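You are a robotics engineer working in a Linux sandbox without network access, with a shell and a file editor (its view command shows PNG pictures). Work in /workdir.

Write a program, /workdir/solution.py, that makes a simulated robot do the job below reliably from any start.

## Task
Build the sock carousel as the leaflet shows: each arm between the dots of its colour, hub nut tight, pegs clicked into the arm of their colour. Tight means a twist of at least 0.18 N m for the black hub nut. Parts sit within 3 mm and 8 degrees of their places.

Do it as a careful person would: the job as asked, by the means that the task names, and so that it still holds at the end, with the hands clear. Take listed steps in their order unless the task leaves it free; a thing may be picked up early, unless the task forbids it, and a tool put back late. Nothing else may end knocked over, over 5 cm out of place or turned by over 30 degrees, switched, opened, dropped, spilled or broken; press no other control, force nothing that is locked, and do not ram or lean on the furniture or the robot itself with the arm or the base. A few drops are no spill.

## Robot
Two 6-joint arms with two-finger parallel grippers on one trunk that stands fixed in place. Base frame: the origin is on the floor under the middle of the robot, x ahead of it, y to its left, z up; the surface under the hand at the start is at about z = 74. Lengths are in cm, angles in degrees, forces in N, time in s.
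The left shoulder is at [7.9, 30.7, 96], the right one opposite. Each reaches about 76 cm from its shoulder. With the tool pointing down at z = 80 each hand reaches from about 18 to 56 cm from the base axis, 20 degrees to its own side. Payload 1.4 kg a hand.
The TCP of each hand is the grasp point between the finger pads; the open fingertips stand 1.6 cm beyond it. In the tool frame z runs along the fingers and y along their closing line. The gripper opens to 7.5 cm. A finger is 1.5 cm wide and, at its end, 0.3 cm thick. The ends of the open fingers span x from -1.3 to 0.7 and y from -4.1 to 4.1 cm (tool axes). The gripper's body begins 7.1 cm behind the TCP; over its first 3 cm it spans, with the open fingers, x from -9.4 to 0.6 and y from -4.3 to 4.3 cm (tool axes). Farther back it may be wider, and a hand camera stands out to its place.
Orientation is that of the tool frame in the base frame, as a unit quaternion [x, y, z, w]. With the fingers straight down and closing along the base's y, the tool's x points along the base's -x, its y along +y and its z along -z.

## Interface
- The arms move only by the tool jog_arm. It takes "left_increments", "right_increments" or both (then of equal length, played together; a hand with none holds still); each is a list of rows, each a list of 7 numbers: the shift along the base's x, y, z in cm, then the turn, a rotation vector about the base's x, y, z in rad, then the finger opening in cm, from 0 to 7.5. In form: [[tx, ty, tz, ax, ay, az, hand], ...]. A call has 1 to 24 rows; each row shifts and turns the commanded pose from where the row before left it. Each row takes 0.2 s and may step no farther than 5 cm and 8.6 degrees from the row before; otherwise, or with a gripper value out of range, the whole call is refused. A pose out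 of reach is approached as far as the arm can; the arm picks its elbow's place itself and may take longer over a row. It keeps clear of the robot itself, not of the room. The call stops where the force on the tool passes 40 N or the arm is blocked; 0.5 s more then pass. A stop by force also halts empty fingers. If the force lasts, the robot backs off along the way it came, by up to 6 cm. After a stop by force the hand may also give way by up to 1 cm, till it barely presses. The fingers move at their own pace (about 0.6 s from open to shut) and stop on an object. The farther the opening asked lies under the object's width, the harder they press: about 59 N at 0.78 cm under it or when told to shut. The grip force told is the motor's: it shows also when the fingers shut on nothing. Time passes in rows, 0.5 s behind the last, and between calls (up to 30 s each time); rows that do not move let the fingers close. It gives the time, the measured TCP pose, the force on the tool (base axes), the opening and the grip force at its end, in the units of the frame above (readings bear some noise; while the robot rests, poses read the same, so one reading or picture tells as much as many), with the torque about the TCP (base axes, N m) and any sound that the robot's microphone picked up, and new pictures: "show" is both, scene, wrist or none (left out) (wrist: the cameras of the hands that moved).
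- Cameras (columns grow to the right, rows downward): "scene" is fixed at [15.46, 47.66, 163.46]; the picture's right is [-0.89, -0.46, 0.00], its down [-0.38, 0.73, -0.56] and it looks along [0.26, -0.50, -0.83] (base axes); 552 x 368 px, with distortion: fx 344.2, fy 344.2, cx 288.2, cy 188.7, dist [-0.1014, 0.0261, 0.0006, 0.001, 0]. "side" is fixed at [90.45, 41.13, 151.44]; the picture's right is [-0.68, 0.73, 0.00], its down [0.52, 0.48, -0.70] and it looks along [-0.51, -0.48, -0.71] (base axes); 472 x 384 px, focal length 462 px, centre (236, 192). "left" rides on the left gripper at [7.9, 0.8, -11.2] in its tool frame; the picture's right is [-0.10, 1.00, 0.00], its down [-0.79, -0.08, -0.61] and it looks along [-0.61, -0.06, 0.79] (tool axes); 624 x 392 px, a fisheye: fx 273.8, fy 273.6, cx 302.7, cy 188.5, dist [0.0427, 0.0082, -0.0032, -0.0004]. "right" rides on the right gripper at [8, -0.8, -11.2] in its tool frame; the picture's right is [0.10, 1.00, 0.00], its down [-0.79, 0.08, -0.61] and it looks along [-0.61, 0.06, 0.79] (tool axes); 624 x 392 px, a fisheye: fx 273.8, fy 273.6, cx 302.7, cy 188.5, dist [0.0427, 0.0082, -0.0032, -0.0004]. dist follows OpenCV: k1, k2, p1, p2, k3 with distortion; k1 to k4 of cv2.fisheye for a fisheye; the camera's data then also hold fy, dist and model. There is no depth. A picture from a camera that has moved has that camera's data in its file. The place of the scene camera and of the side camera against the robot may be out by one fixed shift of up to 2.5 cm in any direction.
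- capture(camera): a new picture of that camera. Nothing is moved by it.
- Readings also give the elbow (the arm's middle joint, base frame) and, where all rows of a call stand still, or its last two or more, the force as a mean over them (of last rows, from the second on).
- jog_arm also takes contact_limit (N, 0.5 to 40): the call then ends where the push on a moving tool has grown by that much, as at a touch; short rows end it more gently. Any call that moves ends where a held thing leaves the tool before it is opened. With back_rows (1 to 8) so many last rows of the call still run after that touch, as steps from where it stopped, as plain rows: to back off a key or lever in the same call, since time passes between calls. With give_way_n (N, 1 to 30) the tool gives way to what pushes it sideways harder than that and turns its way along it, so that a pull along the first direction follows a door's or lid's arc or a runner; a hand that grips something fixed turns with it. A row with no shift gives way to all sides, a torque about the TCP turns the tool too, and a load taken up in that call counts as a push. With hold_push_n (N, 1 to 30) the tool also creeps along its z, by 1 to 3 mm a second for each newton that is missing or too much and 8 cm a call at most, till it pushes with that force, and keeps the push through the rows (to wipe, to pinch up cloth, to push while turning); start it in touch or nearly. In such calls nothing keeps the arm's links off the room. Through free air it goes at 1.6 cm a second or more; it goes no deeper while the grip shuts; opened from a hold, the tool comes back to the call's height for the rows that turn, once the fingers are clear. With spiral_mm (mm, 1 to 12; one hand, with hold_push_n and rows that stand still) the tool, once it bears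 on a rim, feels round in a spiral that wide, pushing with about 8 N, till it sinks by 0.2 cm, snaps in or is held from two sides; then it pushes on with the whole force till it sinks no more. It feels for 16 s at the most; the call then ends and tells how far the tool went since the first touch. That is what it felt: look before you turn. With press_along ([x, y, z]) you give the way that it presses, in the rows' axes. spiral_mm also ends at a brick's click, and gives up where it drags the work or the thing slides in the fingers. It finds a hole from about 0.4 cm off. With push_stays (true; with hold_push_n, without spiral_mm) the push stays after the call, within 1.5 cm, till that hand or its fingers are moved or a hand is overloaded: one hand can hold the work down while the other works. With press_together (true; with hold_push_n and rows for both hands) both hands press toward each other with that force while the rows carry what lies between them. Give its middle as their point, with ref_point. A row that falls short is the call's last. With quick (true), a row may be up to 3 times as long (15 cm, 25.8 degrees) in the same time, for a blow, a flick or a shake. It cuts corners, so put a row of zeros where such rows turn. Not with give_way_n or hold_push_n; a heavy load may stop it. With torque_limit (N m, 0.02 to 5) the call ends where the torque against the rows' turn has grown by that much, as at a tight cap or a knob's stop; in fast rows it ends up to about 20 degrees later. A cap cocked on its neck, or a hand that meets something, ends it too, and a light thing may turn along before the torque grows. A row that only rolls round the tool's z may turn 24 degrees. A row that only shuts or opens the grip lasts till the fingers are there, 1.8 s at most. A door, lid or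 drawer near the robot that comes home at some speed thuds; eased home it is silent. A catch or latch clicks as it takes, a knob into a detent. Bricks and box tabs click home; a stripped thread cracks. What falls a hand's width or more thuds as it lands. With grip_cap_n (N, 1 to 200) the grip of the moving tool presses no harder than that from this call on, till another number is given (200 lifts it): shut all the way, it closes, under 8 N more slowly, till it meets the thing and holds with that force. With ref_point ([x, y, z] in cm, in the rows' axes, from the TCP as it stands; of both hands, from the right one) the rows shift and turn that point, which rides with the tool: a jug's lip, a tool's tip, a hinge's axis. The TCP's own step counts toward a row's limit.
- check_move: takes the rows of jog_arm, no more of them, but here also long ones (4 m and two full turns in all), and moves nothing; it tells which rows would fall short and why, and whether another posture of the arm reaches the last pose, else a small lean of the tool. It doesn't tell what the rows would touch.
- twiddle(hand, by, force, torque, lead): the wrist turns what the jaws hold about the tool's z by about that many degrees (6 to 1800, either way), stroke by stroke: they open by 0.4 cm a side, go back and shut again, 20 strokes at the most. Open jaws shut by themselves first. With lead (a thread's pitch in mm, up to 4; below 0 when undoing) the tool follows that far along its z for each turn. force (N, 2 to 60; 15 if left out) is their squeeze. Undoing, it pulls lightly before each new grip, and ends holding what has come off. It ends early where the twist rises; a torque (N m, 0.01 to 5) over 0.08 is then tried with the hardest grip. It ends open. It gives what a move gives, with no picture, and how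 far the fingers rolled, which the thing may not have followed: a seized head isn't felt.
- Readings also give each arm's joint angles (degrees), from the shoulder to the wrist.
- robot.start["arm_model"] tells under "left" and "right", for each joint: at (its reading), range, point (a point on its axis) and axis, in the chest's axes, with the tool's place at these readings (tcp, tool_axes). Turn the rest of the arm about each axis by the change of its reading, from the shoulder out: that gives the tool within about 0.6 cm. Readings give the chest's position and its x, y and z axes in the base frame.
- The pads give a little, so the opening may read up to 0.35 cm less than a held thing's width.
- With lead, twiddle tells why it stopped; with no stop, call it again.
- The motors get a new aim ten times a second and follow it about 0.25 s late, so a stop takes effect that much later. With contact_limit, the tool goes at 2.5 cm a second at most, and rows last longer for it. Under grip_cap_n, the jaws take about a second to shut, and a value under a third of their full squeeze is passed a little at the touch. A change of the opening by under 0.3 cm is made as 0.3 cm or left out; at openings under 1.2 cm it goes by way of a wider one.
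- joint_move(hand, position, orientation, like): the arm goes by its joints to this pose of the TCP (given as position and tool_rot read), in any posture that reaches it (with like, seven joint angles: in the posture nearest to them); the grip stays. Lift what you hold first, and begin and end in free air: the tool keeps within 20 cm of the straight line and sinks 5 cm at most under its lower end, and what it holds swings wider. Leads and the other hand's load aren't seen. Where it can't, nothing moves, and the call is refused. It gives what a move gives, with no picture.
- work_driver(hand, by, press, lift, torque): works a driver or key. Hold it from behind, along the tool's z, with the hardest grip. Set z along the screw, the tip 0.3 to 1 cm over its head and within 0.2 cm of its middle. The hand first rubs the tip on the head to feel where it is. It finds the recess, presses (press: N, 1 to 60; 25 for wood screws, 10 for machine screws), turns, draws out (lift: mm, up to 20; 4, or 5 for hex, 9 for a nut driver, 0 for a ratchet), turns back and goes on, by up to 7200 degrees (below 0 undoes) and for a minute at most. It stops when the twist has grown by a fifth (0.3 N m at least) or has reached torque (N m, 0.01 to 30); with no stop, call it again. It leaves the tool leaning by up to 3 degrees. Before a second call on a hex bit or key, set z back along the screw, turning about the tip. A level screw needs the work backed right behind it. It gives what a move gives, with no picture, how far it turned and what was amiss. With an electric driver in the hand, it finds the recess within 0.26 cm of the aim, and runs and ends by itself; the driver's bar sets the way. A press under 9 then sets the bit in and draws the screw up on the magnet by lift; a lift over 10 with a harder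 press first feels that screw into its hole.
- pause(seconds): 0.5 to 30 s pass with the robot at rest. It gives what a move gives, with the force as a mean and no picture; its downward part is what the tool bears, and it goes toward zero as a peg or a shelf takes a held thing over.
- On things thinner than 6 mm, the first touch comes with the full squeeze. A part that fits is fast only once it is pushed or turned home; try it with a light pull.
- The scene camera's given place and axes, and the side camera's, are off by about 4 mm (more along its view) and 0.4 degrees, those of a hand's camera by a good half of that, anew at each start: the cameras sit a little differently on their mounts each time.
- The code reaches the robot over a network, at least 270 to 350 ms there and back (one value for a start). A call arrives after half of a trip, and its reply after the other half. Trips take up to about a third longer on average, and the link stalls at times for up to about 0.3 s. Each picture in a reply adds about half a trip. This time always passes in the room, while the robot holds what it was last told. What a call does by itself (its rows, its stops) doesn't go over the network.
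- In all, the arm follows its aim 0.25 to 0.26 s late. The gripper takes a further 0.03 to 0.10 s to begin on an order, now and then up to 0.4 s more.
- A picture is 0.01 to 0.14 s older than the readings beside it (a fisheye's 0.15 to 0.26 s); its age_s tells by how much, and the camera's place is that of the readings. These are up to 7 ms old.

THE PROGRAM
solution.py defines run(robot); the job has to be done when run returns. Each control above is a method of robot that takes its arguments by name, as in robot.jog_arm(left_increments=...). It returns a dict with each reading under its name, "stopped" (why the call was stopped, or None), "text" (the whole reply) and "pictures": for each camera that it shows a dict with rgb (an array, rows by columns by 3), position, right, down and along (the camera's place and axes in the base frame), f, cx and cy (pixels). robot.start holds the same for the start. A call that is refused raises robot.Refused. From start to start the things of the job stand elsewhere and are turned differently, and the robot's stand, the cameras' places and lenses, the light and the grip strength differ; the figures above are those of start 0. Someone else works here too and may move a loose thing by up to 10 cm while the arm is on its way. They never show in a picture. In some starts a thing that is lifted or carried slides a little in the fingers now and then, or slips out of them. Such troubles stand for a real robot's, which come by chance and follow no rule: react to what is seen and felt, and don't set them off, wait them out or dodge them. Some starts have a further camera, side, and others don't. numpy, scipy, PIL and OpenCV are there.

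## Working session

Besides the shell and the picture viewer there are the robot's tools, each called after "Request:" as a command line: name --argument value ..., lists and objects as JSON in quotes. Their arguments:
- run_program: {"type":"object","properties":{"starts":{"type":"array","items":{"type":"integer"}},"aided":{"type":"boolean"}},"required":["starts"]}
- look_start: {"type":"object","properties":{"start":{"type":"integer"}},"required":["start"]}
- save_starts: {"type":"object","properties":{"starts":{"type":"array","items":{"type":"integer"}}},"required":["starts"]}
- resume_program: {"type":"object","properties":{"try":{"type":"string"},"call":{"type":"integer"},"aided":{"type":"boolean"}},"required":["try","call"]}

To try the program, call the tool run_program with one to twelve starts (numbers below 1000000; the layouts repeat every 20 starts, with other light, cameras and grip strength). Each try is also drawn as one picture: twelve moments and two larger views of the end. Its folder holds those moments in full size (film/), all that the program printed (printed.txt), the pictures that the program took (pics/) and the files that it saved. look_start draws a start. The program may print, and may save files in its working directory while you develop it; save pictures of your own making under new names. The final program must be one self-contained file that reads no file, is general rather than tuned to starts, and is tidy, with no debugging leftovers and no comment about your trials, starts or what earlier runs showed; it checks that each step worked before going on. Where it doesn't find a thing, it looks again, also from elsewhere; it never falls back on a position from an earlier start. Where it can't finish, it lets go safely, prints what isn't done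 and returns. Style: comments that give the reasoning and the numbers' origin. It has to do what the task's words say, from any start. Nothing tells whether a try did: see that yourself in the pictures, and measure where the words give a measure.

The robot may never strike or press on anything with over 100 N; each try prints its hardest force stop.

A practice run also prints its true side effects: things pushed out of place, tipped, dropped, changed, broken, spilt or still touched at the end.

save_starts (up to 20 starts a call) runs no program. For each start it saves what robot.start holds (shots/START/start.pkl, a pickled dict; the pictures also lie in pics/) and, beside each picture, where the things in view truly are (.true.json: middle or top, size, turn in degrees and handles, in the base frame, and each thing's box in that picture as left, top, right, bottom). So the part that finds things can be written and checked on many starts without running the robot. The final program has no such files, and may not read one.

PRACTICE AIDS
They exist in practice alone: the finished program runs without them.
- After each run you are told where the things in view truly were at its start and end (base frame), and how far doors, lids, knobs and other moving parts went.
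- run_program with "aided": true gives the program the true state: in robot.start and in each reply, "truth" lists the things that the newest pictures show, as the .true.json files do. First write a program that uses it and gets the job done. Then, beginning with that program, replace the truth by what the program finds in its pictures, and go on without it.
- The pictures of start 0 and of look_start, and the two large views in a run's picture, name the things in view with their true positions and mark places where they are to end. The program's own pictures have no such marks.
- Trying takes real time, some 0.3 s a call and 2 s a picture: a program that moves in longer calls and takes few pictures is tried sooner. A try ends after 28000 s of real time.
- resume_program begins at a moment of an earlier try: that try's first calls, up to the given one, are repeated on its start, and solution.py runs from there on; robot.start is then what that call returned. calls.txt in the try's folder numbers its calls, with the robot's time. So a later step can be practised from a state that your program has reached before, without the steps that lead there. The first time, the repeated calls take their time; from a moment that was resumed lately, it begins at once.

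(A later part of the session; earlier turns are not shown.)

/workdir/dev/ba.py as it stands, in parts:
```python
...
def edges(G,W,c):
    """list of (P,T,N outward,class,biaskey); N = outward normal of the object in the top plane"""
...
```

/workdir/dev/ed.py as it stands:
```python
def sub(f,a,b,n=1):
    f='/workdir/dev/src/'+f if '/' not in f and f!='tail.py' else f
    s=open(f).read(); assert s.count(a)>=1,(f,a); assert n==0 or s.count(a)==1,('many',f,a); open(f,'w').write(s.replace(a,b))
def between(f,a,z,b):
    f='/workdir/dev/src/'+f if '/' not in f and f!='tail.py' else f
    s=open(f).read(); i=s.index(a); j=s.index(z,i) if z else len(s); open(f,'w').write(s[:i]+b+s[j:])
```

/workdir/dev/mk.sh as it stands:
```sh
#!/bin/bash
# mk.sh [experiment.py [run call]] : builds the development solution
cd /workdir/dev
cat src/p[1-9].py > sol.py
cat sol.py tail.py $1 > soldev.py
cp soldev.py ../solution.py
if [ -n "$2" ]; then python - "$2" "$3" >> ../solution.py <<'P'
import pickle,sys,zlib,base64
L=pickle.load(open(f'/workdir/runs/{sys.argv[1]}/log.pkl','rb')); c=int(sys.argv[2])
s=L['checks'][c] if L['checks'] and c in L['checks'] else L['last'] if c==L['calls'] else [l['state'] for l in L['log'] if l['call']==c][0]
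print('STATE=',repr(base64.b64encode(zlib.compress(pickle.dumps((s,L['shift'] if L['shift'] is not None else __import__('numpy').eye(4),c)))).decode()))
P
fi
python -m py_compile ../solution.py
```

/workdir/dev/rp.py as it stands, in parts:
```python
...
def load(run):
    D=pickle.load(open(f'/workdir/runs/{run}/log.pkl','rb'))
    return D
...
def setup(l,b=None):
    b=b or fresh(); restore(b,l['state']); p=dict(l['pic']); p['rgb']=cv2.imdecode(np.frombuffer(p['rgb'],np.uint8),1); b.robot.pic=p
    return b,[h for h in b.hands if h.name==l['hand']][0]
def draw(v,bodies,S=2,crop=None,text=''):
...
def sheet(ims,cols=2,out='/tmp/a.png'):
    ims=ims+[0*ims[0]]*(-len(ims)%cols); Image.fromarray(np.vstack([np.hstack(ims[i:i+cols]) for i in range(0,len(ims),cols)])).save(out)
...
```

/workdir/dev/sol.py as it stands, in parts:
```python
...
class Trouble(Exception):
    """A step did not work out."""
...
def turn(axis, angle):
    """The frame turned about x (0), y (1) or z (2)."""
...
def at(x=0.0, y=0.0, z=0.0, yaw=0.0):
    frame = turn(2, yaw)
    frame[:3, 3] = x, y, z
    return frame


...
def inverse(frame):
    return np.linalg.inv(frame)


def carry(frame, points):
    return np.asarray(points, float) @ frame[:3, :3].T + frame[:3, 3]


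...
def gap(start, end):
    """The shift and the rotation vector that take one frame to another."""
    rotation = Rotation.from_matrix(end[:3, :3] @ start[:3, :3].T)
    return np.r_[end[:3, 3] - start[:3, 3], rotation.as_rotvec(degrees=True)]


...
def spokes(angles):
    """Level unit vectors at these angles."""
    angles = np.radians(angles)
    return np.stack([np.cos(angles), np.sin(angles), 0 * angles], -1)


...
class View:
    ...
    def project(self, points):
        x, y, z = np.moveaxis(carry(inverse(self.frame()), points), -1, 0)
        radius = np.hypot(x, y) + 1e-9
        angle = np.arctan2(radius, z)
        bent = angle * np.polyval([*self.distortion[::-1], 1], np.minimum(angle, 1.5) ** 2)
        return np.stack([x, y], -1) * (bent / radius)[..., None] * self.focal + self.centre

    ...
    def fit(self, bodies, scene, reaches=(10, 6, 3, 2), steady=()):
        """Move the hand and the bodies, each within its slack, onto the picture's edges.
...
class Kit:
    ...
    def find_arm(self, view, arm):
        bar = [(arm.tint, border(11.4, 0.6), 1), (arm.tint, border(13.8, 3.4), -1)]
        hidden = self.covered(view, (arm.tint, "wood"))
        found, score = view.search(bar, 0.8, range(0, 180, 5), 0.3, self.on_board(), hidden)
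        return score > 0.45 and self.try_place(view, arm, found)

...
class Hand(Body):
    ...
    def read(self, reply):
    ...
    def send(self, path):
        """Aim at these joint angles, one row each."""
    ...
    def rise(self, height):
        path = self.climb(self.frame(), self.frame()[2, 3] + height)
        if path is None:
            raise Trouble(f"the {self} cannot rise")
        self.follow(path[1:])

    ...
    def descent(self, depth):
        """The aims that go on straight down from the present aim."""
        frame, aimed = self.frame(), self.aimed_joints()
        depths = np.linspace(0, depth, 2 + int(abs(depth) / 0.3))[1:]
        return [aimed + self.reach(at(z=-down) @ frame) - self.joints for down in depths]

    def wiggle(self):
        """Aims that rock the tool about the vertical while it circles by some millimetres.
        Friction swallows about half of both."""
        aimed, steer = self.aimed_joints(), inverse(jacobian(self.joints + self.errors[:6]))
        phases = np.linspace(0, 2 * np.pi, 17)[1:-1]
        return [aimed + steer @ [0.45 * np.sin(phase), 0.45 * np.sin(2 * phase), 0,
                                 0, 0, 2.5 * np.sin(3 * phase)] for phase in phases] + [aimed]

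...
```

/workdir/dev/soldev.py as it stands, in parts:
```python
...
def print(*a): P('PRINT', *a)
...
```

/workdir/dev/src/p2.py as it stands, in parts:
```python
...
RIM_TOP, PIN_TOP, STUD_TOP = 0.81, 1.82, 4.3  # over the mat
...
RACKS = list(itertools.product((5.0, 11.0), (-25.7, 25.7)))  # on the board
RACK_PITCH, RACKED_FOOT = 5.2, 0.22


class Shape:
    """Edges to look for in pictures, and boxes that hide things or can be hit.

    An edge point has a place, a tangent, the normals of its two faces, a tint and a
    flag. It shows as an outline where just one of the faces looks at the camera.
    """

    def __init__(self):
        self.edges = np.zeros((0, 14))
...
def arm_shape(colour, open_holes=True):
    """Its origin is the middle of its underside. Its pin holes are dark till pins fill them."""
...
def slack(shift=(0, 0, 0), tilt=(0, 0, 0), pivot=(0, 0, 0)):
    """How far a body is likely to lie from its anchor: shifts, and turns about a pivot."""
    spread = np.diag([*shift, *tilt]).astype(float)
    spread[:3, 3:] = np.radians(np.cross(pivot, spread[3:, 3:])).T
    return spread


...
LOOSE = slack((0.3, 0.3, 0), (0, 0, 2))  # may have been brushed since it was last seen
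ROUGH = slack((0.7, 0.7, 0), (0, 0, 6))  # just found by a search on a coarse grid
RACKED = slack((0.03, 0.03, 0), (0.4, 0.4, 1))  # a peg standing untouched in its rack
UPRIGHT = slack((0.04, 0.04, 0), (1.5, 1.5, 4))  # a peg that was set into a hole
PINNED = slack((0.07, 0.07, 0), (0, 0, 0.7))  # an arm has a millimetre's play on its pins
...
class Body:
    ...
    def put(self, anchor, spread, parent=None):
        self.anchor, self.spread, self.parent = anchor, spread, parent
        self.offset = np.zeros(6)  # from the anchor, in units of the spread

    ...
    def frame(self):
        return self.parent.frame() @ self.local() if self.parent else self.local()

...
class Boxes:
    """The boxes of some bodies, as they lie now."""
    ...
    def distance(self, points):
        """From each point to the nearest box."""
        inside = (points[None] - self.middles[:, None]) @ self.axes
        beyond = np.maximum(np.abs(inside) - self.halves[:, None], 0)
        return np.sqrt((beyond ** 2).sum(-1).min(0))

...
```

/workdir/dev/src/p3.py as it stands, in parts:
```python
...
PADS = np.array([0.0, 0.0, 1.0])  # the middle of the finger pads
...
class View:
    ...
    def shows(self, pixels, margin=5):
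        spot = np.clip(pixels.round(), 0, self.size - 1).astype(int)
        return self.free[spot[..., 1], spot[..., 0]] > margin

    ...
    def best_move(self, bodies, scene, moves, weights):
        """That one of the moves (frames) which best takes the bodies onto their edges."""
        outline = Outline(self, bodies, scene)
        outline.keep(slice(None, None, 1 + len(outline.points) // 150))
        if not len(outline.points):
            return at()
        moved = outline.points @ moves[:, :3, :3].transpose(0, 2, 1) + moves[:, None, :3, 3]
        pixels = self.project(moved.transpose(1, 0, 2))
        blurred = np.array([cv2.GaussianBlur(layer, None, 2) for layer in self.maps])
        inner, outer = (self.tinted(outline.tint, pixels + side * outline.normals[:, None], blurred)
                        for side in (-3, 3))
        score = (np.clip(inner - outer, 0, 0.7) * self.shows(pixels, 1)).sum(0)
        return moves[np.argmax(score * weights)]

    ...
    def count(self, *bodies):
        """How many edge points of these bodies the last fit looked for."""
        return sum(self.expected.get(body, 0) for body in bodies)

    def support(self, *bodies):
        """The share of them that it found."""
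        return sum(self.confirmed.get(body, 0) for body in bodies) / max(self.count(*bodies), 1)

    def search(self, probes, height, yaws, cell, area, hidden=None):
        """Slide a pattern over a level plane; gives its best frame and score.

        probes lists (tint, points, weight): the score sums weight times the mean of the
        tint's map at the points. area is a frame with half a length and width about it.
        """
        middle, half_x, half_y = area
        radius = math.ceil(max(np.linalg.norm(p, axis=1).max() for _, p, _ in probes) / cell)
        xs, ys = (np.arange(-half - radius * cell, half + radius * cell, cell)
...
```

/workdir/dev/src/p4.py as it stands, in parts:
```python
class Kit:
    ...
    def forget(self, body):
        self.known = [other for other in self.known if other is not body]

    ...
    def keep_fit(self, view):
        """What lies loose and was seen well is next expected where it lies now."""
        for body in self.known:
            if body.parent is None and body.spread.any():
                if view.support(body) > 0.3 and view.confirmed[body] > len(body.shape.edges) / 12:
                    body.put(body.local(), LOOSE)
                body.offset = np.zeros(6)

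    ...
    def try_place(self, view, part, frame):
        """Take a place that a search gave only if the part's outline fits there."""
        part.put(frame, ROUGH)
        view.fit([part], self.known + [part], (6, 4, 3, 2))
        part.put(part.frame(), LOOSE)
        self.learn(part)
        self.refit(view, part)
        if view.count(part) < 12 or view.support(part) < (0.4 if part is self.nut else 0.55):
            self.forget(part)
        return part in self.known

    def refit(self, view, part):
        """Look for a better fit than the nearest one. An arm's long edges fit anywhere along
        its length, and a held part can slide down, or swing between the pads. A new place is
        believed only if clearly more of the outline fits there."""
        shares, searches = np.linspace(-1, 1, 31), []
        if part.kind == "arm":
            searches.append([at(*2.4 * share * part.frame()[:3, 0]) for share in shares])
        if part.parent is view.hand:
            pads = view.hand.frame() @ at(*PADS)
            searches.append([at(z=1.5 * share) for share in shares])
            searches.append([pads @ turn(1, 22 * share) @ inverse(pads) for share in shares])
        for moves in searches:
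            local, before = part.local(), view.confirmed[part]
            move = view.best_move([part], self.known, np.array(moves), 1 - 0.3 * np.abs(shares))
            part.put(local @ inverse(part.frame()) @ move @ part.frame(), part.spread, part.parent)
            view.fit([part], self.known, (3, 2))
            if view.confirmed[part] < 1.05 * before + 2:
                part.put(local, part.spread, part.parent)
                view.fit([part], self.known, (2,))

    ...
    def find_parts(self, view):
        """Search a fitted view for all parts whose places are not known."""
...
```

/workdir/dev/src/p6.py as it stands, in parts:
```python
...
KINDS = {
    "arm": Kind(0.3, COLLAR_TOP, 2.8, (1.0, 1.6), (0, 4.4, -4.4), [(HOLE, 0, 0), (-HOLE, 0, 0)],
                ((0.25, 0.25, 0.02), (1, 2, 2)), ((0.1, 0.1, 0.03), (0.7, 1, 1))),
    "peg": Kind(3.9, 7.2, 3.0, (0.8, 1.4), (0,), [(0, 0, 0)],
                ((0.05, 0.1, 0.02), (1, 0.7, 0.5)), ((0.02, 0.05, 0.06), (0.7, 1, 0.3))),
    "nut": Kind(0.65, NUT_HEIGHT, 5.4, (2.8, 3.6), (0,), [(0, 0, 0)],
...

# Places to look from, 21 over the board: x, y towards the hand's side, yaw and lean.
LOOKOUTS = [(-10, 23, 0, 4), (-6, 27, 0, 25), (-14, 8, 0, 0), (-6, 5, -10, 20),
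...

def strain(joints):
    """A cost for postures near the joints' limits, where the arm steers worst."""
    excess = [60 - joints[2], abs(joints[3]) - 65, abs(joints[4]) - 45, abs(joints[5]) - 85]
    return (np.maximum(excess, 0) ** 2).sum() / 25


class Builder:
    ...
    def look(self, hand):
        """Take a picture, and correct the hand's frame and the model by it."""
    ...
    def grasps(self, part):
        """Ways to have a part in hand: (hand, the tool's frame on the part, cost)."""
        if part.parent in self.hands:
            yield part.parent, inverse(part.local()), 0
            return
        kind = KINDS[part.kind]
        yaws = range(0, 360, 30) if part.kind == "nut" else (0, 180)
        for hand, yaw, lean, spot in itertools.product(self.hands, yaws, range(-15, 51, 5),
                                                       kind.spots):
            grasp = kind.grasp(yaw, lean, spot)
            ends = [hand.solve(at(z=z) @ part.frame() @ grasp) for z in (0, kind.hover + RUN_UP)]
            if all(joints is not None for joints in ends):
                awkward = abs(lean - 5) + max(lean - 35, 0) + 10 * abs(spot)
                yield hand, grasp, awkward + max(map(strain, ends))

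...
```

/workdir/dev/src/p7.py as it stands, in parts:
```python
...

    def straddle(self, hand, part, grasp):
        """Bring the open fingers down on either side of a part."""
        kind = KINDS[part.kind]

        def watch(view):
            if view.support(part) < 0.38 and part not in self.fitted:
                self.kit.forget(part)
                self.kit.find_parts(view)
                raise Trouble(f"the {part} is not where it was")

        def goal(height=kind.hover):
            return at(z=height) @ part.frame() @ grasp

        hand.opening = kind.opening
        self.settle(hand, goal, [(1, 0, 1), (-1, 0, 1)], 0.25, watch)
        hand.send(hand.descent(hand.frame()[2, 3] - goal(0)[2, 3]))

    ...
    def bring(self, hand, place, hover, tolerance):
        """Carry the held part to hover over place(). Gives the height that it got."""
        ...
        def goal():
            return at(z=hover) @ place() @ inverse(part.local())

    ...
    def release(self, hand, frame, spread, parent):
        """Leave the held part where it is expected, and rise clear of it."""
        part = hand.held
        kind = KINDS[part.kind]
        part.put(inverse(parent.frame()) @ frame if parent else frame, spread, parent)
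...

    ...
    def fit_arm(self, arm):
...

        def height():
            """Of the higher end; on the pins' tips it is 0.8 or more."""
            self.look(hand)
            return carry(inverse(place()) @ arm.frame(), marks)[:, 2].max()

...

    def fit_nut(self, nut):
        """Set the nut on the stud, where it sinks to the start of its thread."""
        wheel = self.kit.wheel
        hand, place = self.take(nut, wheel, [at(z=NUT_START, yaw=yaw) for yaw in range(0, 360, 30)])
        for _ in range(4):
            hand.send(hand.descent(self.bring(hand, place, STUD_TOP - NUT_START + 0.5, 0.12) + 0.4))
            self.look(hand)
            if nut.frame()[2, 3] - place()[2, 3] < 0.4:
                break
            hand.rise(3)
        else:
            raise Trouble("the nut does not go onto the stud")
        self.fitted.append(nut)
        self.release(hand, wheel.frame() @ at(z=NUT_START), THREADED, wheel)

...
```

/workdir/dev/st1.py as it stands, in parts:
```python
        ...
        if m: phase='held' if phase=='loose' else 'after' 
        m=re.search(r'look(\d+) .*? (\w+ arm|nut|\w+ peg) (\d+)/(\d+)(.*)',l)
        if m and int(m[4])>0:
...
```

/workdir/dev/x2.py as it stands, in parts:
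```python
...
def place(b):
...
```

```bash
cd /workdir/dev; cat > e.py <<'E'
from ed import *
sub('p2.py','''class Shape:''','''# The share of its outline that has to fit before a part's place is believed. An arm fits by
# 0.6 with a socket taken for a pin hole; the black nut by little more where it truly is.
PROOF = {"arm": 0.72, "peg": 0.5, "nut": 0.38}


class Shape:''')
sub('p2.py','''RACK_PITCH, RACKED_FOOT = 5.2, 0.22


''','''RACK_PITCH, RACKED_FOOT = 5.2, 0.22
''')
sub('p3.py','''    def search(self''','''    def proves(self, part):
        return self.count(part) >= 12 and self.support(part) > PROOF[part.kind]

    def search(self''')
sub('p4.py','''        if view.count(part) < 12 or view.support(part) < (0.4 if part is self.nut else 0.55):
''','''        if not view.proves(part):
''')
between('p4.py','        shares, searches = np.linspace','            part.put(local @','''        shares, searches = np.linspace(-1, 1, 91), []
        if part.kind == "arm":
            searches.append([at(*7 * share * part.frame()[:3, 0]) for share in shares])
        if part.parent is view.hand:
            pads = view.hand.frame() @ at(*PADS)
            searches.append([at(z=1.5 * share) for share in shares])
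            searches.append([pads @ turn(1, 22 * share) @ inverse(pads) for share in shares])
        for moves in searches:
            local, before = part.local(), view.confirmed[part]
            move = view.best_move([part], self.known, np.array(moves), 1 - 0.2 * np.abs(shares))
''')
sub('p7.py','''            if view.support(part) < 0.38 and part not in self.fitted:''','''            if not view.proves(part) and part not in self.fitted:''')
E
python e.py; ./mk.sh; cat > t8.py <<'E'
from rp import *
import collections
rng=np.random.default_rng(int(sys.argv[1])); C=collections.Counter()
for s in (5,10,11,12,14,15,17,8,16,19):
    D=load(f'027_start{s}')
    # survey: forget all arms and the nut
    for l in D['log'][:6]:
        if l['where'][-1]!='look': continue
        b,h=setup(l); v=b.look(h); parts=[p for p in [*b.kit.arms.values(),b.kit.nut] if p in b.kit.known and v.count(p)>35]; F={p:p.frame() for p in parts}
        for p in parts: b.kit.forget(p)
        b.kit.find_parts(v)
        for p in parts:
            r='miss' if p not in b.kit.known else 'ok' if np.linalg.norm((p.frame()-F[p])[:3,3])<.5 else 'WRONG'
            C['survey',p.kind,r]+=1
            if r!='ok': print(s,l['n'],p,r,v.confirmed[p],v.count(p))
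    L=[l for l in D['log'] if l['where'][-3:]==['straddle','settle','look'] and l['n']<75]
    for l in L[::2]:
        b,h=setup(l); 
        loose=[p for p in [*b.kit.arms.values(),b.kit.nut] if p.parent is None]
        if not loose: continue
        p=min(loose,key=lambda p:np.linalg.norm((p.frame()-h.frame())[:2,3])); f=p.frame()
        if np.linalg.norm((f-h.frame())[:2,3])>5: continue
        d=rng.uniform(1,10)*(spokes(rng.uniform(0,360)) if rng.random()<.5 else rng.choice([-1,1])*f[:3,0]+rng.normal(0,.03,3)*[1,1,0])
        p.put(at(*d)@f@turn(2,rng.normal(0,4)),LOOSE)
        try: v=b.look(h)
        except Trouble as t: C['moved',p.kind,'lost']+=1; continue
        if not v.proves(p): b.kit.forget(p); b.kit.find_parts(v); how='refound'
        else: how='tracked'
        r='miss' if p not in b.kit.known else 'ok' if np.linalg.norm((p.frame()-f)[:3,3])<.4 else 'WRONG'
        C['moved',p.kind,how,r]+=1
        if r=='WRONG': print(s,l['n'],p,d,gap(f,p.frame()),v.confirmed[p],v.count(p))
for k in sorted(C): print(k,C[k])
E
time python t8.py 1
```

```text
5 2 yellow arm miss 55 81
5 2 red arm miss 42 81
5 5 orange arm miss 48 81
5 43 orange arm [0.07 7.57 0.  ] [ 0.32 10.64  0.    0.    0.   -3.34] 15 19
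10 5 purple arm miss 49 81
11 2 yellow arm miss 48 81
11 2 red arm miss 48 81
11 5 orange arm miss 46 81
11 17 purple arm [0.04 7.87 0.  ] [-0.02  2.72  0.    0.    0.    0.03] 34 45
12 5 orange arm miss 47 81
14 5 orange arm miss 47 81
14 35 yellow arm [0.12 8.23 0.  ] [-0.01  7.78  0.    0.    0.   -0.02] 29 40
15 2 yellow arm miss 52 81
15 5 orange arm miss 46 81
15 36 purple arm [0.12 7.07 0.  ] [-0.    7.77  0.    0.    0.   -0.12] 30 41
17 5 orange arm miss 47 81
8 2 red arm miss 47 81
8 5 orange arm miss 57 81
8 5 purple arm miss 50 81
16 2 yellow arm miss 50 81
16 2 red arm miss 45 81
16 5 orange arm miss 57 81
16 42 orange arm [0.54 4.92 0.  ] [ 0.17  2.47 -0.    0.    0.   -0.23] 36 39
19 2 red arm miss 51 81
19 5 orange arm miss 49 81
19 41 green arm [0.1  4.43 0.  ] [-0.09  2.65  0.    0.    0.   -0.66] 33 41
('moved', 'arm', 'refound', 'miss') 1
('moved', 'arm', 'refound', 'ok') 47
('moved', 'arm', 'tracked', 'WRONG') 6
('moved', 'arm', 'tracked', 'ok') 29
('moved', 'nut', 'refound', 'miss') 8
('moved', 'nut', 'refound', 'ok') 5
('survey', 'arm', 'miss') 20
('survey', 'arm', 'ok') 54
('survey', 'nut', 'ok') 6
real	0m56.164s
user	1m16.797s
sys	0m0.466s
```

```bash
cd /workdir/dev; cat > t9.py <<'E'
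from rp import *
ims=[]
for s,n,c in ((5,2,'red'),(5,5,'orange'),(16,2,'yellow'),(8,5,'purple')):
    D=load(f'027_start{s}'); l=D['log'][n-1]; b,h=setup(l); v=b.look(h); p=b.kit.arms[c]; f=p.frame(); print(v.confirmed[p],v.count(p))
    q=v.project(f[:3,3]).astype(int); crop=(q[0]-70,q[1]-25,q[0]+70,q[1]+25)
    ims.append(draw(v,[p],4,crop)); b.kit.forget(p); b.kit.find_arm(v,p); print(gap(f,p.frame()),v.confirmed[p]); ims.append(draw(v,[p],4,crop))
sheet(ims,2)
E
python t9.py
```

```text
32 81
[-0.06  0.01  0.    0.    0.    0.2 ] 42
52 81
[-0.03  0.    0.    0.    0.    0.13] 48
50 81
[ 0.   -0.    0.    0.    0.   -0.01] 50
50 81
[ 0. -0.  0.  0.  0.  0.] 50
```

View /tmp/a.png

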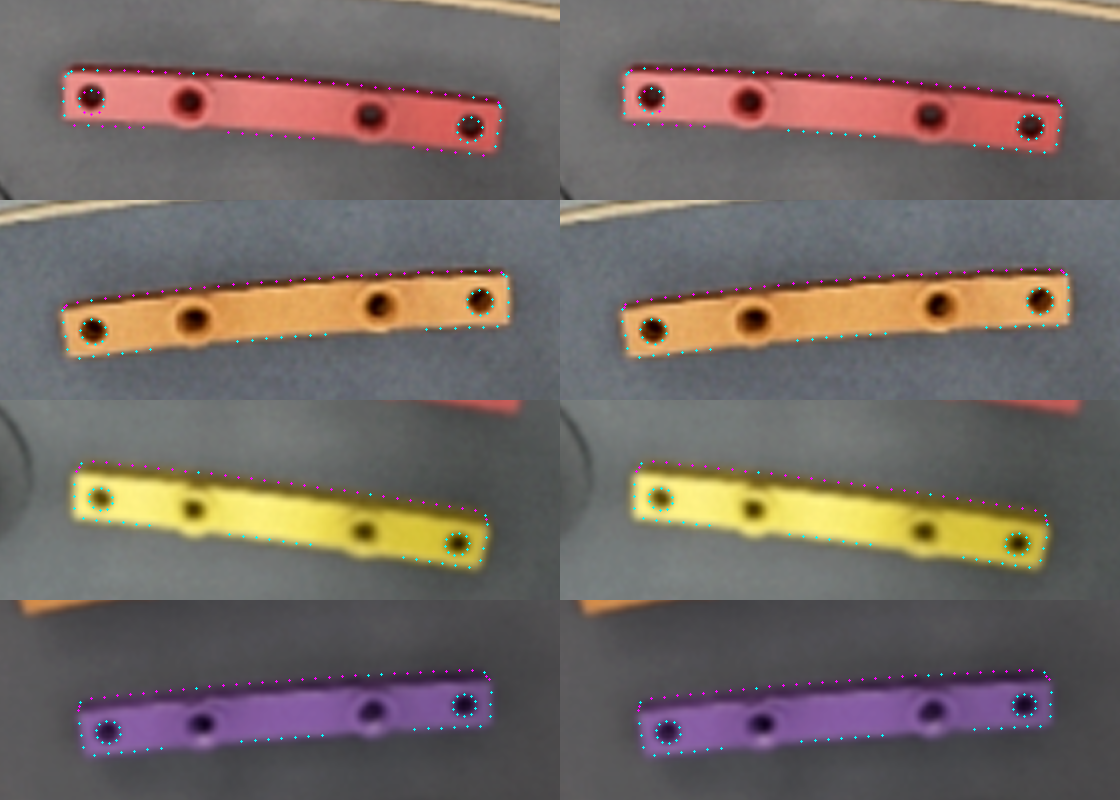

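```bash
cd /workdir/dev; cat > e.py <<'E'
from ed import *
between('p3.py','    def proves(','    def search(self','')
between('p2.py','# The share of its outline','class Shape:','''

''')
sub('p4.py','''        if not view.proves(part):
''','''        if view.count(part) < 12 or view.support(part) < (0.4 if part is self.nut else 0.5):
''')
sub('p6.py','''def strain(''','''def strain(''')
sub('p6.py','''# Places to look from''','''# The share of its outline that has to fit in a close view. An arm fits by 0.6 with a socket
# taken for a pin hole, and the black nut by little more where it truly is.
PROOF = {"arm": 0.72, "peg": 0.5, "nut": 0.38}

# Places to look from''')
between('p7.py','''        kind = KINDS[part.kind]

        def watch(view):
            if not view.proves''','        def goal(height','''        kind, planned = KINDS[part.kind], part.frame()

        def watch(view):
            if view.support(part) < PROOF[part.kind] and part not in self.fitted:
                self.kit.forget(part)
                self.kit.find_parts(view)
            if part not in self.kit.known or np.linalg.norm((part.frame() - planned)[:, 3]) > 1:
                raise Trouble(f"the {part} is not where it was")

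''')
E
python e.py; sed -n '/def straddle/,/def shut/p' src/p7.py
```

```text
    def straddle(self, hand, part, grasp):
        """Bring the open fingers down on either side of a part."""
        kind, planned = KINDS[part.kind], part.frame()

        def watch(view):
            if view.support(part) < PROOF[part.kind] and part not in self.fitted:
                self.kit.forget(part)
                self.kit.find_parts(view)
            if part not in self.kit.known or np.linalg.norm((part.frame() - planned)[:, 3]) > 1:
                raise Trouble(f"the {part} is not where it was")

        def goal(height=kind.hover):
            return at(z=height) @ part.frame() @ grasp

        hand.opening = kind.opening
        self.settle(hand, goal, [(1, 0, 1), (-1, 0, 1)], 0.25, watch)
        hand.send(hand.descent(hand.frame()[2, 3] - goal(0)[2, 3]))

    def shut(self, hand, part, grasp):
```

```bash
cd /workdir/dev; cat > e.py <<'E'
from ed import *
sub('p2.py','''RACKED = slack''','''PROPPED = slack((0.4, 0.4, 0.3), (2, 3, 3))  # lies on something other than the mat
RACKED = slack''')
sub('p4.py','''        part.put(frame, ROUGH)
        view.fit([part], self.known + [part], (6, 4, 3, 2))
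        part.put(part.frame(), LOOSE)
''','''        others = Boxes([body for body in self.known if body is not self.board])
        propped = others.distance(carry(frame, part.shape.edges[:, :3])).min() == 0
        part.put(at(z=RIM_TOP * propped) @ frame, PROPPED if propped else ROUGH)
        view.fit([part], self.known + [part], (6, 4, 3, 2))
        part.put(part.frame(), PROPPED if propped else LOOSE)
''')
sub('p4.py','body.put(body.local(), LOOSE)','body.put(body.local(), body.spread)')
between('p7.py','        def height():','    def fit_nut(','''        def lies_within(height):
            """Whether it is seen with both ends that low; on the pins' tips it is 0.8 up."""
            view = self.look(hand)
            ends = carry(inverse(place()) @ arm.frame(), marks)
            return ends[:, 2].max() < height and (hand.held or view.support(arm) > PROOF["arm"])

        for _ in range(3):
            hand.send(hand.descent(self.bring(hand, place, PIN_TOP - RIM_TOP + 0.5, 0.08) + 0.3))
            if lies_within(0.5):
                break
            hand.send(hand.wiggle())
            if lies_within(0.5):
                break
            hand.rise(3)
        else:
            raise Trouble(f"the {arm} does not go onto its pins")
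        arm.shape = arm_shape(arm.tint, open_holes=False)
        self.release(hand, place(), slack((0.1, 0.1, 0.3), (2, 3, 1)), wheel)
        if not lies_within(0.3):
            arm.put(arm.frame(), PROPPED)
            raise Trouble(f"the {arm} does not lie on its pins")
        arm.put(arm.anchor, PINNED, wheel)
        self.fitted.append(arm)

''')
E
python e.py; ./mk.sh; cat > t10.py <<'E'
from rp import *
for run,c,ns in (('027_start18','green',range(8,21)),('027_start0','red',range(17,27)),('027_start15','yellow',None),('026_start7','red',[52]),('026_start13','red',[55]),('026_start16','yellow',[43])):
    D=load(run)
    if ns is None:
        L=open(f'/workdir/runs/{run}/log.txt').read(); import re; ns=[int(re.findall(r'look(\d+)',L[:L.index('not where')])[-1])]
    for n in ns:
        l=D['log'][n-1]; b,h=setup(l); p=b.kit.arms[c]; f=p.frame()
        try: v=b.look(h)
        except Trouble as t: print(t); continue
        s=v.confirmed[p],v.count(p); how=''
        if p.parent is None and not h.held and v.support(p)<PROOF['arm']: b.kit.forget(p); b.kit.find_parts(v); how='search '+str(p in b.kit.known)
        t=[t for t in l['truth'] if t['name'].startswith(c+' car')][0]
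        print(run,n,l['where'][-2],s,how,'err',(carry(D['shift']@p.frame(),[0,0,.72])-t['centre']))
E
python t10.py
```

```text
027_start18 8 settle (28, np.int64(56)) search True err [0.04 0.02 0.  ]
027_start18 9 settle (39, np.int64(39))  err [ 0.04  0.01 -0.  ]
027_start18 10 settle (39, np.int64(39))  err [ 0.03  0.01 -0.  ]
027_start18 11 settle (31, np.int64(70)) search True err [ 0.03 -2.82  0.  ]
027_start18 12 settle (41, np.int64(70)) search False err [ 0.04 -2.64  0.  ]
027_start18 13 settle (49, np.int64(49))  err [ 0.02 -0.02 -0.  ]
027_start18 14 pick (26, np.int64(44))  err [ 0.08 -2.79 -0.  ]
027_start18 15 settle (23, np.int64(44))  err [-0.02 -2.61 -0.14]
027_start18 16 settle (21, np.int64(44))  err [ 0.05 -2.67  0.05]
027_start18 17 settle (21, np.int64(44))  err [-0.05 -2.54  0.03]
027_start18 18 settle (28, np.int64(48))  err [ 0.05 -2.6   0.16]
027_start18 19 height (40, np.int64(40))  err [ 0.01  0.06 -0.04]
027_start18 20 height (23, np.int64(47))  err [ 0.05 -2.74  0.04]
027_start0 17 settle (0, np.int64(81)) search True err [ 0.   -3.49  0.  ]
027_start0 18 settle (56, np.int64(56))  err [0.08 0.   0.  ]
027_start0 19 settle (65, np.int64(65))  err [0.09 0.   0.  ]
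027_start0 20 settle (65, np.int64(65))  err [0.1  0.01 0.  ]
027_start0 21 pick (28, np.int64(44))  err [ 0.   -2.65 -0.1 ]
027_start0 22 settle (40, np.int64(42))  err [ 0.06 -0.03  0.  ]
027_start0 23 settle (41, np.int64(42))  err [0.02 0.04 0.05]
027_start0 24 settle (26, np.int64(44))  err [-0.08  2.82 -0.06]
027_start0 25 height (43, np.int64(43))  err [ 0.01  0.03 -0.03]
027_start0 26 height (29, np.int64(48))  err [ 0.05  2.76 -0.07]
027_start15 45 settle (0, np.int64(81)) search True err [-0.12  0.07  0.  ]
026_start7 52 settle (0, np.int64(81)) search True err [0.08 0.   0.  ]
026_start13 55 settle (0, np.int64(70)) search True err [0.03 0.03 0.  ]
026_start16 43 settle (0, np.int64(69)) search True err [ 0.05 -0.02  0.  ]
```

```bash
cd /workdir/dev; cat > e.py <<'E'
from ed import *
sub('p3.py','''        score = (np.clip(inner - outer, 0, 0.7) * self.shows(pixels, 1)).sum(0)
''','''        # A point that goes out of sight counts for half as much as one that finds its edge.
        score = np.where(self.shows(pixels, 1), np.clip(inner - outer, 0, 0.7), 0.3).sum(0)
''')
sub('p3.py','''    def search(self''','''    def merit(self, body):
        """The edge points of a body that were found, less those that were missed."""
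        return 2 * self.confirmed[body] - self.expected[body]

    def search(self''')
sub('p4.py','part.local(), view.confirmed[part]','part.local(), view.merit(part)')
sub('p4.py','if view.confirmed[part] < 1.05 * before + 2:','if view.merit(part) < before + 0.1 * view.count(part) + 4:')
E
python e.py; ./mk.sh; python t10.py | awk '{$1=substr($1,5); print}' | sed 's/np.int64//'; python t8.py 1 | tail -22
```

```text
start18 8 settle (38, (38)) err [0.04 0.02 0. ]
start18 9 settle (39, (39)) err [ 0.04 0.01 -0. ]
start18 10 settle (39, (39)) err [ 0.03 0.01 -0. ]
start18 11 settle (39, (39)) err [ 0.03 0.01 -0. ]
start18 12 settle (39, (39)) err [ 0.03 -0.01 -0. ]
start18 13 settle (49, (49)) err [ 0.02 -0.02 -0. ]
start18 14 pick (40, (40)) err [ 0.07 -0.02 -0. ]
start18 15 settle (39, (40)) err [ 0.01 0.03 -0.06]
start18 16 settle (39, (40)) err [0.03 0.02 0.03]
start18 17 settle (47, (48)) err [-0.03 0.08 0.03]
start18 18 settle (40, (40)) err [0.07 0.04 0.15]
start18 19 height (40, (40)) err [ 0.01 0.06 -0.04]
start18 20 height (23, (47)) err [ 0.05 -2.74 0.04]
start0 17 settle (0, (46)) search True err [ 0.02 -2.82 0. ]
start0 18 settle (56, (56)) err [0.08 0. 0. ]
start0 19 settle (65, (65)) err [0.09 0. 0. ]
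start0 20 settle (65, (65)) err [0.1 0.01 0. ]
start0 21 pick (42, (42)) err [ 0.04 0.06 -0. ]
start0 22 settle (40, (42)) err [ 0.06 -0.03 0. ]
start0 23 settle (41, (42)) err [0.02 0.04 0.05]
start0 24 settle (43, (43)) err [-0.03 0.03 -0.07]
start0 25 height (43, (43)) err [ 0.01 0.03 -0.03]
start0 26 height (29, (48)) err [ 0.05 2.76 -0.07]
start15 45 settle (0, (46)) search True err [-0.12 0.07 0. ]
start7 52 settle (0, (45)) search True err [0.08 0. 0. ]
start13 55 settle (0, (39)) search True err [0.03 0.03 0. ]
start16 43 settle (0, (39)) search True err [ 0.05 -0.02 0. ]Traceback (most recent call last):
  File "/workdir/dev/t8.py", line 27, in <module>
    if not v.proves(p): b.kit.forget(p); b.kit.find_parts(v); how='refound'
           ^^^^^^^^
AttributeError: 'View' object has no attribute 'proves'
```

```bash
cd /workdir/dev; cat > e.py <<'E'
from ed import *
sub('p4.py','if view.merit(part) < before + 0.1 * view.count(part) + 4:','if view.merit(part) < max(before, 0) + 0.1 * view.count(part) + 2:')
E
python e.py; ./mk.sh; sed -i 's/if not v.proves(p)/if v.support(p)<PROOF[p.kind]/' t8.py; python t8.py 1 | tail -14 & cat > reg.py <<'E'
from rp import *
import re
for run in sys.argv[1:]:
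    D=load(run); txt=open(f'/workdir/runs/{run}/log.txt').read(); n=0; bad=0
    for l in D['log']:
        if l['where'][-1]!='look': continue
        m=re.search(r'look%d \w sup (\S+) corr \[(.*?)\]'%l['n'],txt)
        if not m: continue
        b,h=setup(l); f=h.frame(); l0=h.held.local() if h.held else None; n+=1
        try: v=b.look(h)
        except Trouble as t: print(run,l['n'],t); continue
        d=gap(f,h.frame())-np.array(m[2].split(),float); s=v.support(*b.kit.known)
        dh=gap(l0,h.held.local()) if h.held else np.zeros(6)
        if np.abs(d[:3]).max()>.1 or s<float(m[1])-.04 or np.abs(dh/[1,1,1,10,10,10]).max()>.25 and h.held.parent: print(run,l['n'],l['where'][-2],m[1],'%.2f'%s,d[:3],h.held,dh,v.confirmed.get(h.held),v.count(h.held)); bad+=1
    print(run,n,bad)
E
python reg.py 027_start12 027_start16; wait
```

```text
5 43 orange arm [0.07 7.57 0.  ] [ 0.32 10.64  0.    0.    0.   -3.34] 15 19
11 17 purple arm [0.04 7.87 0.  ] [-0.02  2.72  0.    0.    0.    0.03] 34 45
14 35 yellow arm [0.12 8.23 0.  ] [-0.01  7.78  0.    0.    0.   -0.02] 29 40
15 36 purple arm [0.12 7.07 0.  ] [-0.    7.77  0.    0.    0.   -0.12] 30 41
16 42 orange arm [0.54 4.92 0.  ] [ 0.17  2.47 -0.    0.    0.   -0.23] 36 39
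19 41 green arm [0.1  4.43 0.  ] [-0.09  2.65  0.    0.    0.   -0.66] 33 41
('moved', 'arm', 'refound', 'miss') 1
('moved', 'arm', 'refound', 'ok') 47
('moved', 'arm', 'tracked', 'WRONG') 6
('moved', 'arm', 'tracked', 'ok') 29
('moved', 'nut', 'refound', 'miss') 8
('moved', 'nut', 'refound', 'ok') 5
('survey', 'arm', 'ok') 74
('survey', 'nut', 'ok') 6
027_start12 180 0
027_start16 198 0
```

```bash
cd /workdir/dev; ls; wc -l src/*.py sol.py ../solution.py; cat mk.sh; cat tail.py
```

```text
an4.py
ba.py
base0.py
cam.py
e.py
e1.py
e10.py
e11.py
e12.py
e2.py
e3.py
e4.py
e5.py
e6.py
e7.py
e8.py
e9.py
ed.py
f1.py
f2.py
f3.py
g1.py
g2.py
hv.py
hv2.py
kin.py
kin0.py
lg.sh
m1.py
mk.sh
mk0.sh
mont.py
pl.py
reach.py
reach2.py
reg.py
rp.py
simplan.py
sol.py
soldev.py
src
st1.py
t1.py
t10.py
t2.py
t3.py
t4.py
t5.py
t6.py
t7.py
t8.py
t9.py
tail.py
vis0.py
x0.py
x1.py
x2.py
x3.py
z.py
z2.py
   154 src/p1.py
   243 src/p2.py
   271 src/p3.py
   165 src/p4.py
   228 src/p5.py
   214 src/p6.py
   357 src/p7.py
  1632 sol.py
  1737 ../solution.py
  5001 total
#!/bin/bash
# mk.sh [experiment.py [run call]] : builds the development solution
cd /workdir/dev
cat src/p[1-9].py > sol.py
cat sol.py tail.py $1 > soldev.py
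cp soldev.py ../solution.py
if [ -n "$2" ]; then python - "$2" "$3" >> ../solution.py <<'P'
import pickle,sys,zlib,base64
L=pickle.load(open(f'/workdir/runs/{sys.argv[1]}/log.pkl','rb')); c=int(sys.argv[2])
s=L['checks'][c] if L['checks'] and c in L['checks'] else L['last'] if c==L['calls'] else [l['state'] for l in L['log'] if l['call']==c][0]
print('STATE=',repr(base64.b64encode(zlib.compress(pickle.dumps((s,L['shift'] if L['shift'] is not None else __import__('numpy').eye(4),c)))).decode()))
P
fi
python -m py_compile ../solution.py


# ======================= development only =======================
import pickle, base64, zlib, time, traceback, re, functools
np.set_printoptions(precision=2, suppress=True, linewidth=200)
DEV = dict(log=[], calls=0, pics=0, truth=None, t=0, texts=[])
def _bodies(b):
    k = b.kit
    return [k.wheel, k.board, *k.racks, *k.arms.values(), *k.pegs, k.nut, *b.hands]
def snapshot(b):
    B = _bodies(b); ix = lambda x: None if x is None else B.index(x)
    skip = ('robot', 'shape', 'parent', 'held', 'reply')
    return dict(bodies=[({k: (v.copy() if hasattr(v, 'copy') else v) for k, v in x.__dict__.items() if k not in skip}, ix(x.parent), ix(getattr(x, 'held', None))) for x in B],
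                known=[ix(x) for x in b.kit.known], fitted=[ix(x) for x in b.fitted],
                extra={k: (v.copy() if hasattr(v, 'copy') else v) for k, v in b.__dict__.items() if k not in ('robot', 'kit', 'hands', 'fitted') and isinstance(v, (np.ndarray, float, int, list))}, origin=b.origin and (b.origin[0], b.origin[1], ix(b.origin[2])))
def restore(b, s):
    B = _bodies(b)
    for x, (d, p, h) in zip(B, s['bodies']):
        x.__dict__.update({k: (v.copy() if hasattr(v, 'copy') else v) for k, v in d.items()}); x.parent = None if p is None else B[p]
        if x.kind == 'arm' and x.parent is B[0]: x.shape = arm_shape(x.tint, False)
        if isinstance(x, Hand): x.held = None if h is None else B[h]
    b.kit.known = [B[i] for i in s['known']]; b.fitted = [B[i] for i in s['fitted']]; b.__dict__.update(s.get('extra', {}))
    if s.get('origin'): o = s['origin']; b.origin = o[0], o[1], None if o[2] is None else B[o[2]]
class _Spy:
    def __init__(s, r): s.r = r; s.Refused = r.Refused; s.start = r.start if len(r.start.get('pictures') or {}) > 2 else dict(r.start, pictures={h: r.capture(camera=h)['pictures'][h] for h in ('left', 'right')})
    def __getattr__(s, n):
        f = getattr(s.r, n)
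        def g(**k):
            d = f(**k); DEV['calls'] += 1; DEV['t'] = d.get('time', DEV['t'])
            if d.get('truth'): DEV['truth'] = d['truth']
            x = [l for l in d['text'].split('\n') if l and not re.match(r'time:|(left|right)_(position|tool_rot|ft_force|ft_torque|grip_width|grip_force|joint angles|elbow):|chest |(right|left) joints allow|truth|(right|left)_mean force', l)]
            if x and n != 'capture': P('  TEXT', x)
            if n == 'capture':
                DEV['pics'] += 1; p = dict(d['pictures'][k['camera']]); p['rgb'] = cv2.imencode('.png', p['rgb'])[1].tobytes()
                DEV['log'].append(dict(n=DEV['pics'], call=DEV['calls'], hand=k['camera'], pic=p, state=snapshot(DEV['b']), truth=d.get('truth'), where=[f.name for f in traceback.extract_stack()[:-1] if f.name not in ('w', 'picture')][-3:]))
            return d
        return g
def P(*a): DEV['texts'].append(f"[{DEV['calls']:4d} {DEV['t']:6.1f}] " + ' '.join(map(str, a)))
_print = print
def print(*a): P('PRINT', *a)
def hook(cls, name, before=None, after=None):
    f = getattr(cls, name, None)
    if f is None: return
    def w(s, *a, **k):
        if before: before(s, *a, **k)
        r = f(s, *a, **k)
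        if after: after(r, s, *a, **k)
        return r
    setattr(cls, name, w)
def _truth(b, part):
    if part.kind == 'nut': return 'z %.2f' % (part.frame()[2, 3] - MAT)
    T = [t for t in DEV['log'][-1]['truth'] or [] if t['name'].startswith(part.tint + (' car' if part.kind == 'arm' else ' swi'))]
    if not T: return ''
    F = DEV.get('shift', np.eye(4)) @ part.frame(); c = carry(F, [0, 0, .72 if part.kind == 'arm' else 3.6])
    t = min(T, key=lambda t: np.linalg.norm(np.array(t['centre']) - c))
    return f"true {t['centre']} yaw {t['yaw']} tilt {t['tilt']} est-true {c - t['centre']} {wrapped(2 * (heading(F) - t['yaw'])) / 2:.1f}"
def _after_look(v, b, hand, *a, **k):
    w = b.kit.wheel; s = ''
    part = hand.held or DEV.get('part')
    if part: s = f"{part} {v.confirmed.get(part)}/{v.expected.get(part)} off {part.spread @ part.offset} " + _truth(b, part)
    if part and part.kind == 'peg' and hand.held:
        f = carry(inverse(b.kit.arms[part.tint].frame()), part.frame()[:3, 3]); f[0] = abs(f[0]) - SOCKET
        if np.linalg.norm(f) < 4: s += f' foot {f - [0, 0, COLLAR_TOP]}'
    P(f"  look{DEV['pics']} {hand.name[0]} sup {v.support(*b.kit.known):.2f} corr {gap(DEV['before'], hand.frame())} wheel {w.frame()[:2, 3]} {heading(w.frame()):.1f} {v.confirmed.get(w)}/{v.expected.get(w)}", s)
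def _check(b, *a, **k):
    DEV.setdefault('checks', {})[DEV['calls']] = snapshot(b); DEV['part'] = a[0] if a and isinstance(a[0], Body) else None; P('==== STEP', *map(str, a))
def _plan(b, hand, part, grasp):
    DEV['part'] = part; P('  pick', hand.name, part, 'lean %.0f' % math.degrees(math.asin(np.clip(grasp[2, 0], -1, 1)) * -1), hand.solve(part.frame() @ grasp))
def _after_survey(r, b):
    k = b.kit; P('survey', [h.errors for h in b.hands], 'missing', [str(x) for x in _bodies(b)[:-2] if x not in k.known], 'known', len(k.known), 'board', k.board.frame()[:3, 3], heading(k.board.frame()))
    T = [(t, p) for l in DEV['log'] for t in l['truth'] or [] for p in k.pegs if p in k.known and t['name'].startswith(p.tint + ' swi')]
    D = [np.array(t['centre']) - carry(p.frame(), [0, 0, 3.6]) for t, p in T]; D = [d for d in D if np.linalg.norm(d) < 8]
    if D: 
        A = np.array([carry(p.frame(), [0, 0, 3.6]) for t, p in T]); B = np.array([t['centre'] for t, p in T]); m = np.linalg.norm(A - B, axis=1) < 8; A, B = A[m, :2] @ [1, 1j], B[m, :2] @ [1, 1j]
        r = ((B - B.mean()) * np.conj(A - A.mean())).sum(); r /= abs(r); t = B.mean() - r * A.mean(); DEV['shift'] = at(t.real, t.imag, 0, np.degrees(np.angle(r))); P('  shift', t, np.degrees(np.angle(r)), np.abs(r * A + t - B).mean())
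hook(Builder, 'look', lambda b, h, *a, **k: DEV.update(before=h.frame()), _after_look)
hook(Builder, 'survey', None, _after_survey)
hook(Builder, 'pick', _plan)
for _n in ('fit_arm', 'fit_peg', 'fit_nut', 'tighten'): hook(Builder, _n, _check)
hook(Builder, 'settle', None, lambda r, b, h, goal, *a, **k: P('  settled', gap(goal(), h.frame()), 'q', h.joints, 'lag', h.lag))
hook(Hand, 'stroke', None, lambda r, h, goal, *a: P('    stroke', gap(goal, h.frame())))
hook(Hand, 'set_opening', None, lambda r, h, o: P('  width', h.width))
hook(Builder, 'route', None, lambda r, b, h, s, g, *a: P('  route room %.1f rows %d top %.1f' % (r[0], len(r[1] or []), max([h.frame_at(j)[2, 3] for j in r[1] or []] + [0]))))
hook(Hand, 'follow', None, lambda r, h, p, force=0: force and P('    wind F%.0f' % force, h.reply[h.name + '_ft_force'], h.reply[h.name + '_ft_torque'], 'yaw %.0f' % heading(h.frame() @ DOWN)))
hook(Builder, 'press', lambda b, h, z: DEV.update(z0=h.frame(), c0=DEV['calls']), lambda r, b, h, z: P('  pressed', h.snapped, 'calls', DEV['calls'] - DEV['c0'], 'height %.2f' % z, gap(DEV['z0'], h.frame())))
hook(Kit, 'refit', lambda k, v, p: DEV.update(l0=p.local(), n0=v.confirmed[p]), lambda r, k, v, p: np.abs(gap(DEV['l0'], p.local()) / [1,1,1,10,10,10]).max() > 0.1 and P('  refit', p, p.parent, DEV['n0'], '->', v.confirmed[p], v.expected[p], gap(DEV['l0'], p.local())))
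hook(Builder, 'put_back', lambda b, h: P('  PUT BACK', h.held))
hook(Builder, 'locate', None, lambda r, b, h: P('  located', h.name, b.kit.wheel.frame()[:2, 3], heading(b.kit.wheel.frame()), 'unknown', [str(x) for x in _bodies(b)[:-2] if x not in b.kit.known]))
_init = Builder.__init__
def _new(s, r): _init(s, r); DEV['b'] = s
Builder.__init__ = _new
_run = run
def dump(): pickle.dump(dict(log=DEV['log'], checks=DEV.get('checks'), shift=DEV.get('shift'), last=snapshot(DEV['b']), calls=DEV['calls']), open('log.pkl', 'wb'))
def run(robot):
    try:
        if 'EXPERIMENT' in globals():
            b = Builder(_Spy(robot))
            if 'STATE' in globals():
                s, DEV['shift'], DEV['calls'] = pickle.loads(zlib.decompress(base64.b64decode(STATE))); restore(b, s)
            EXPERIMENT(b)
        else: _run(_Spy(robot))
    except Exception: print(traceback.format_exc())
    finally:
        dump(); P('cpu', time.process_time(), 'pics', DEV['pics'])
        open('log.txt', 'w').write('\n'.join(DEV['texts']) + '\n')
```

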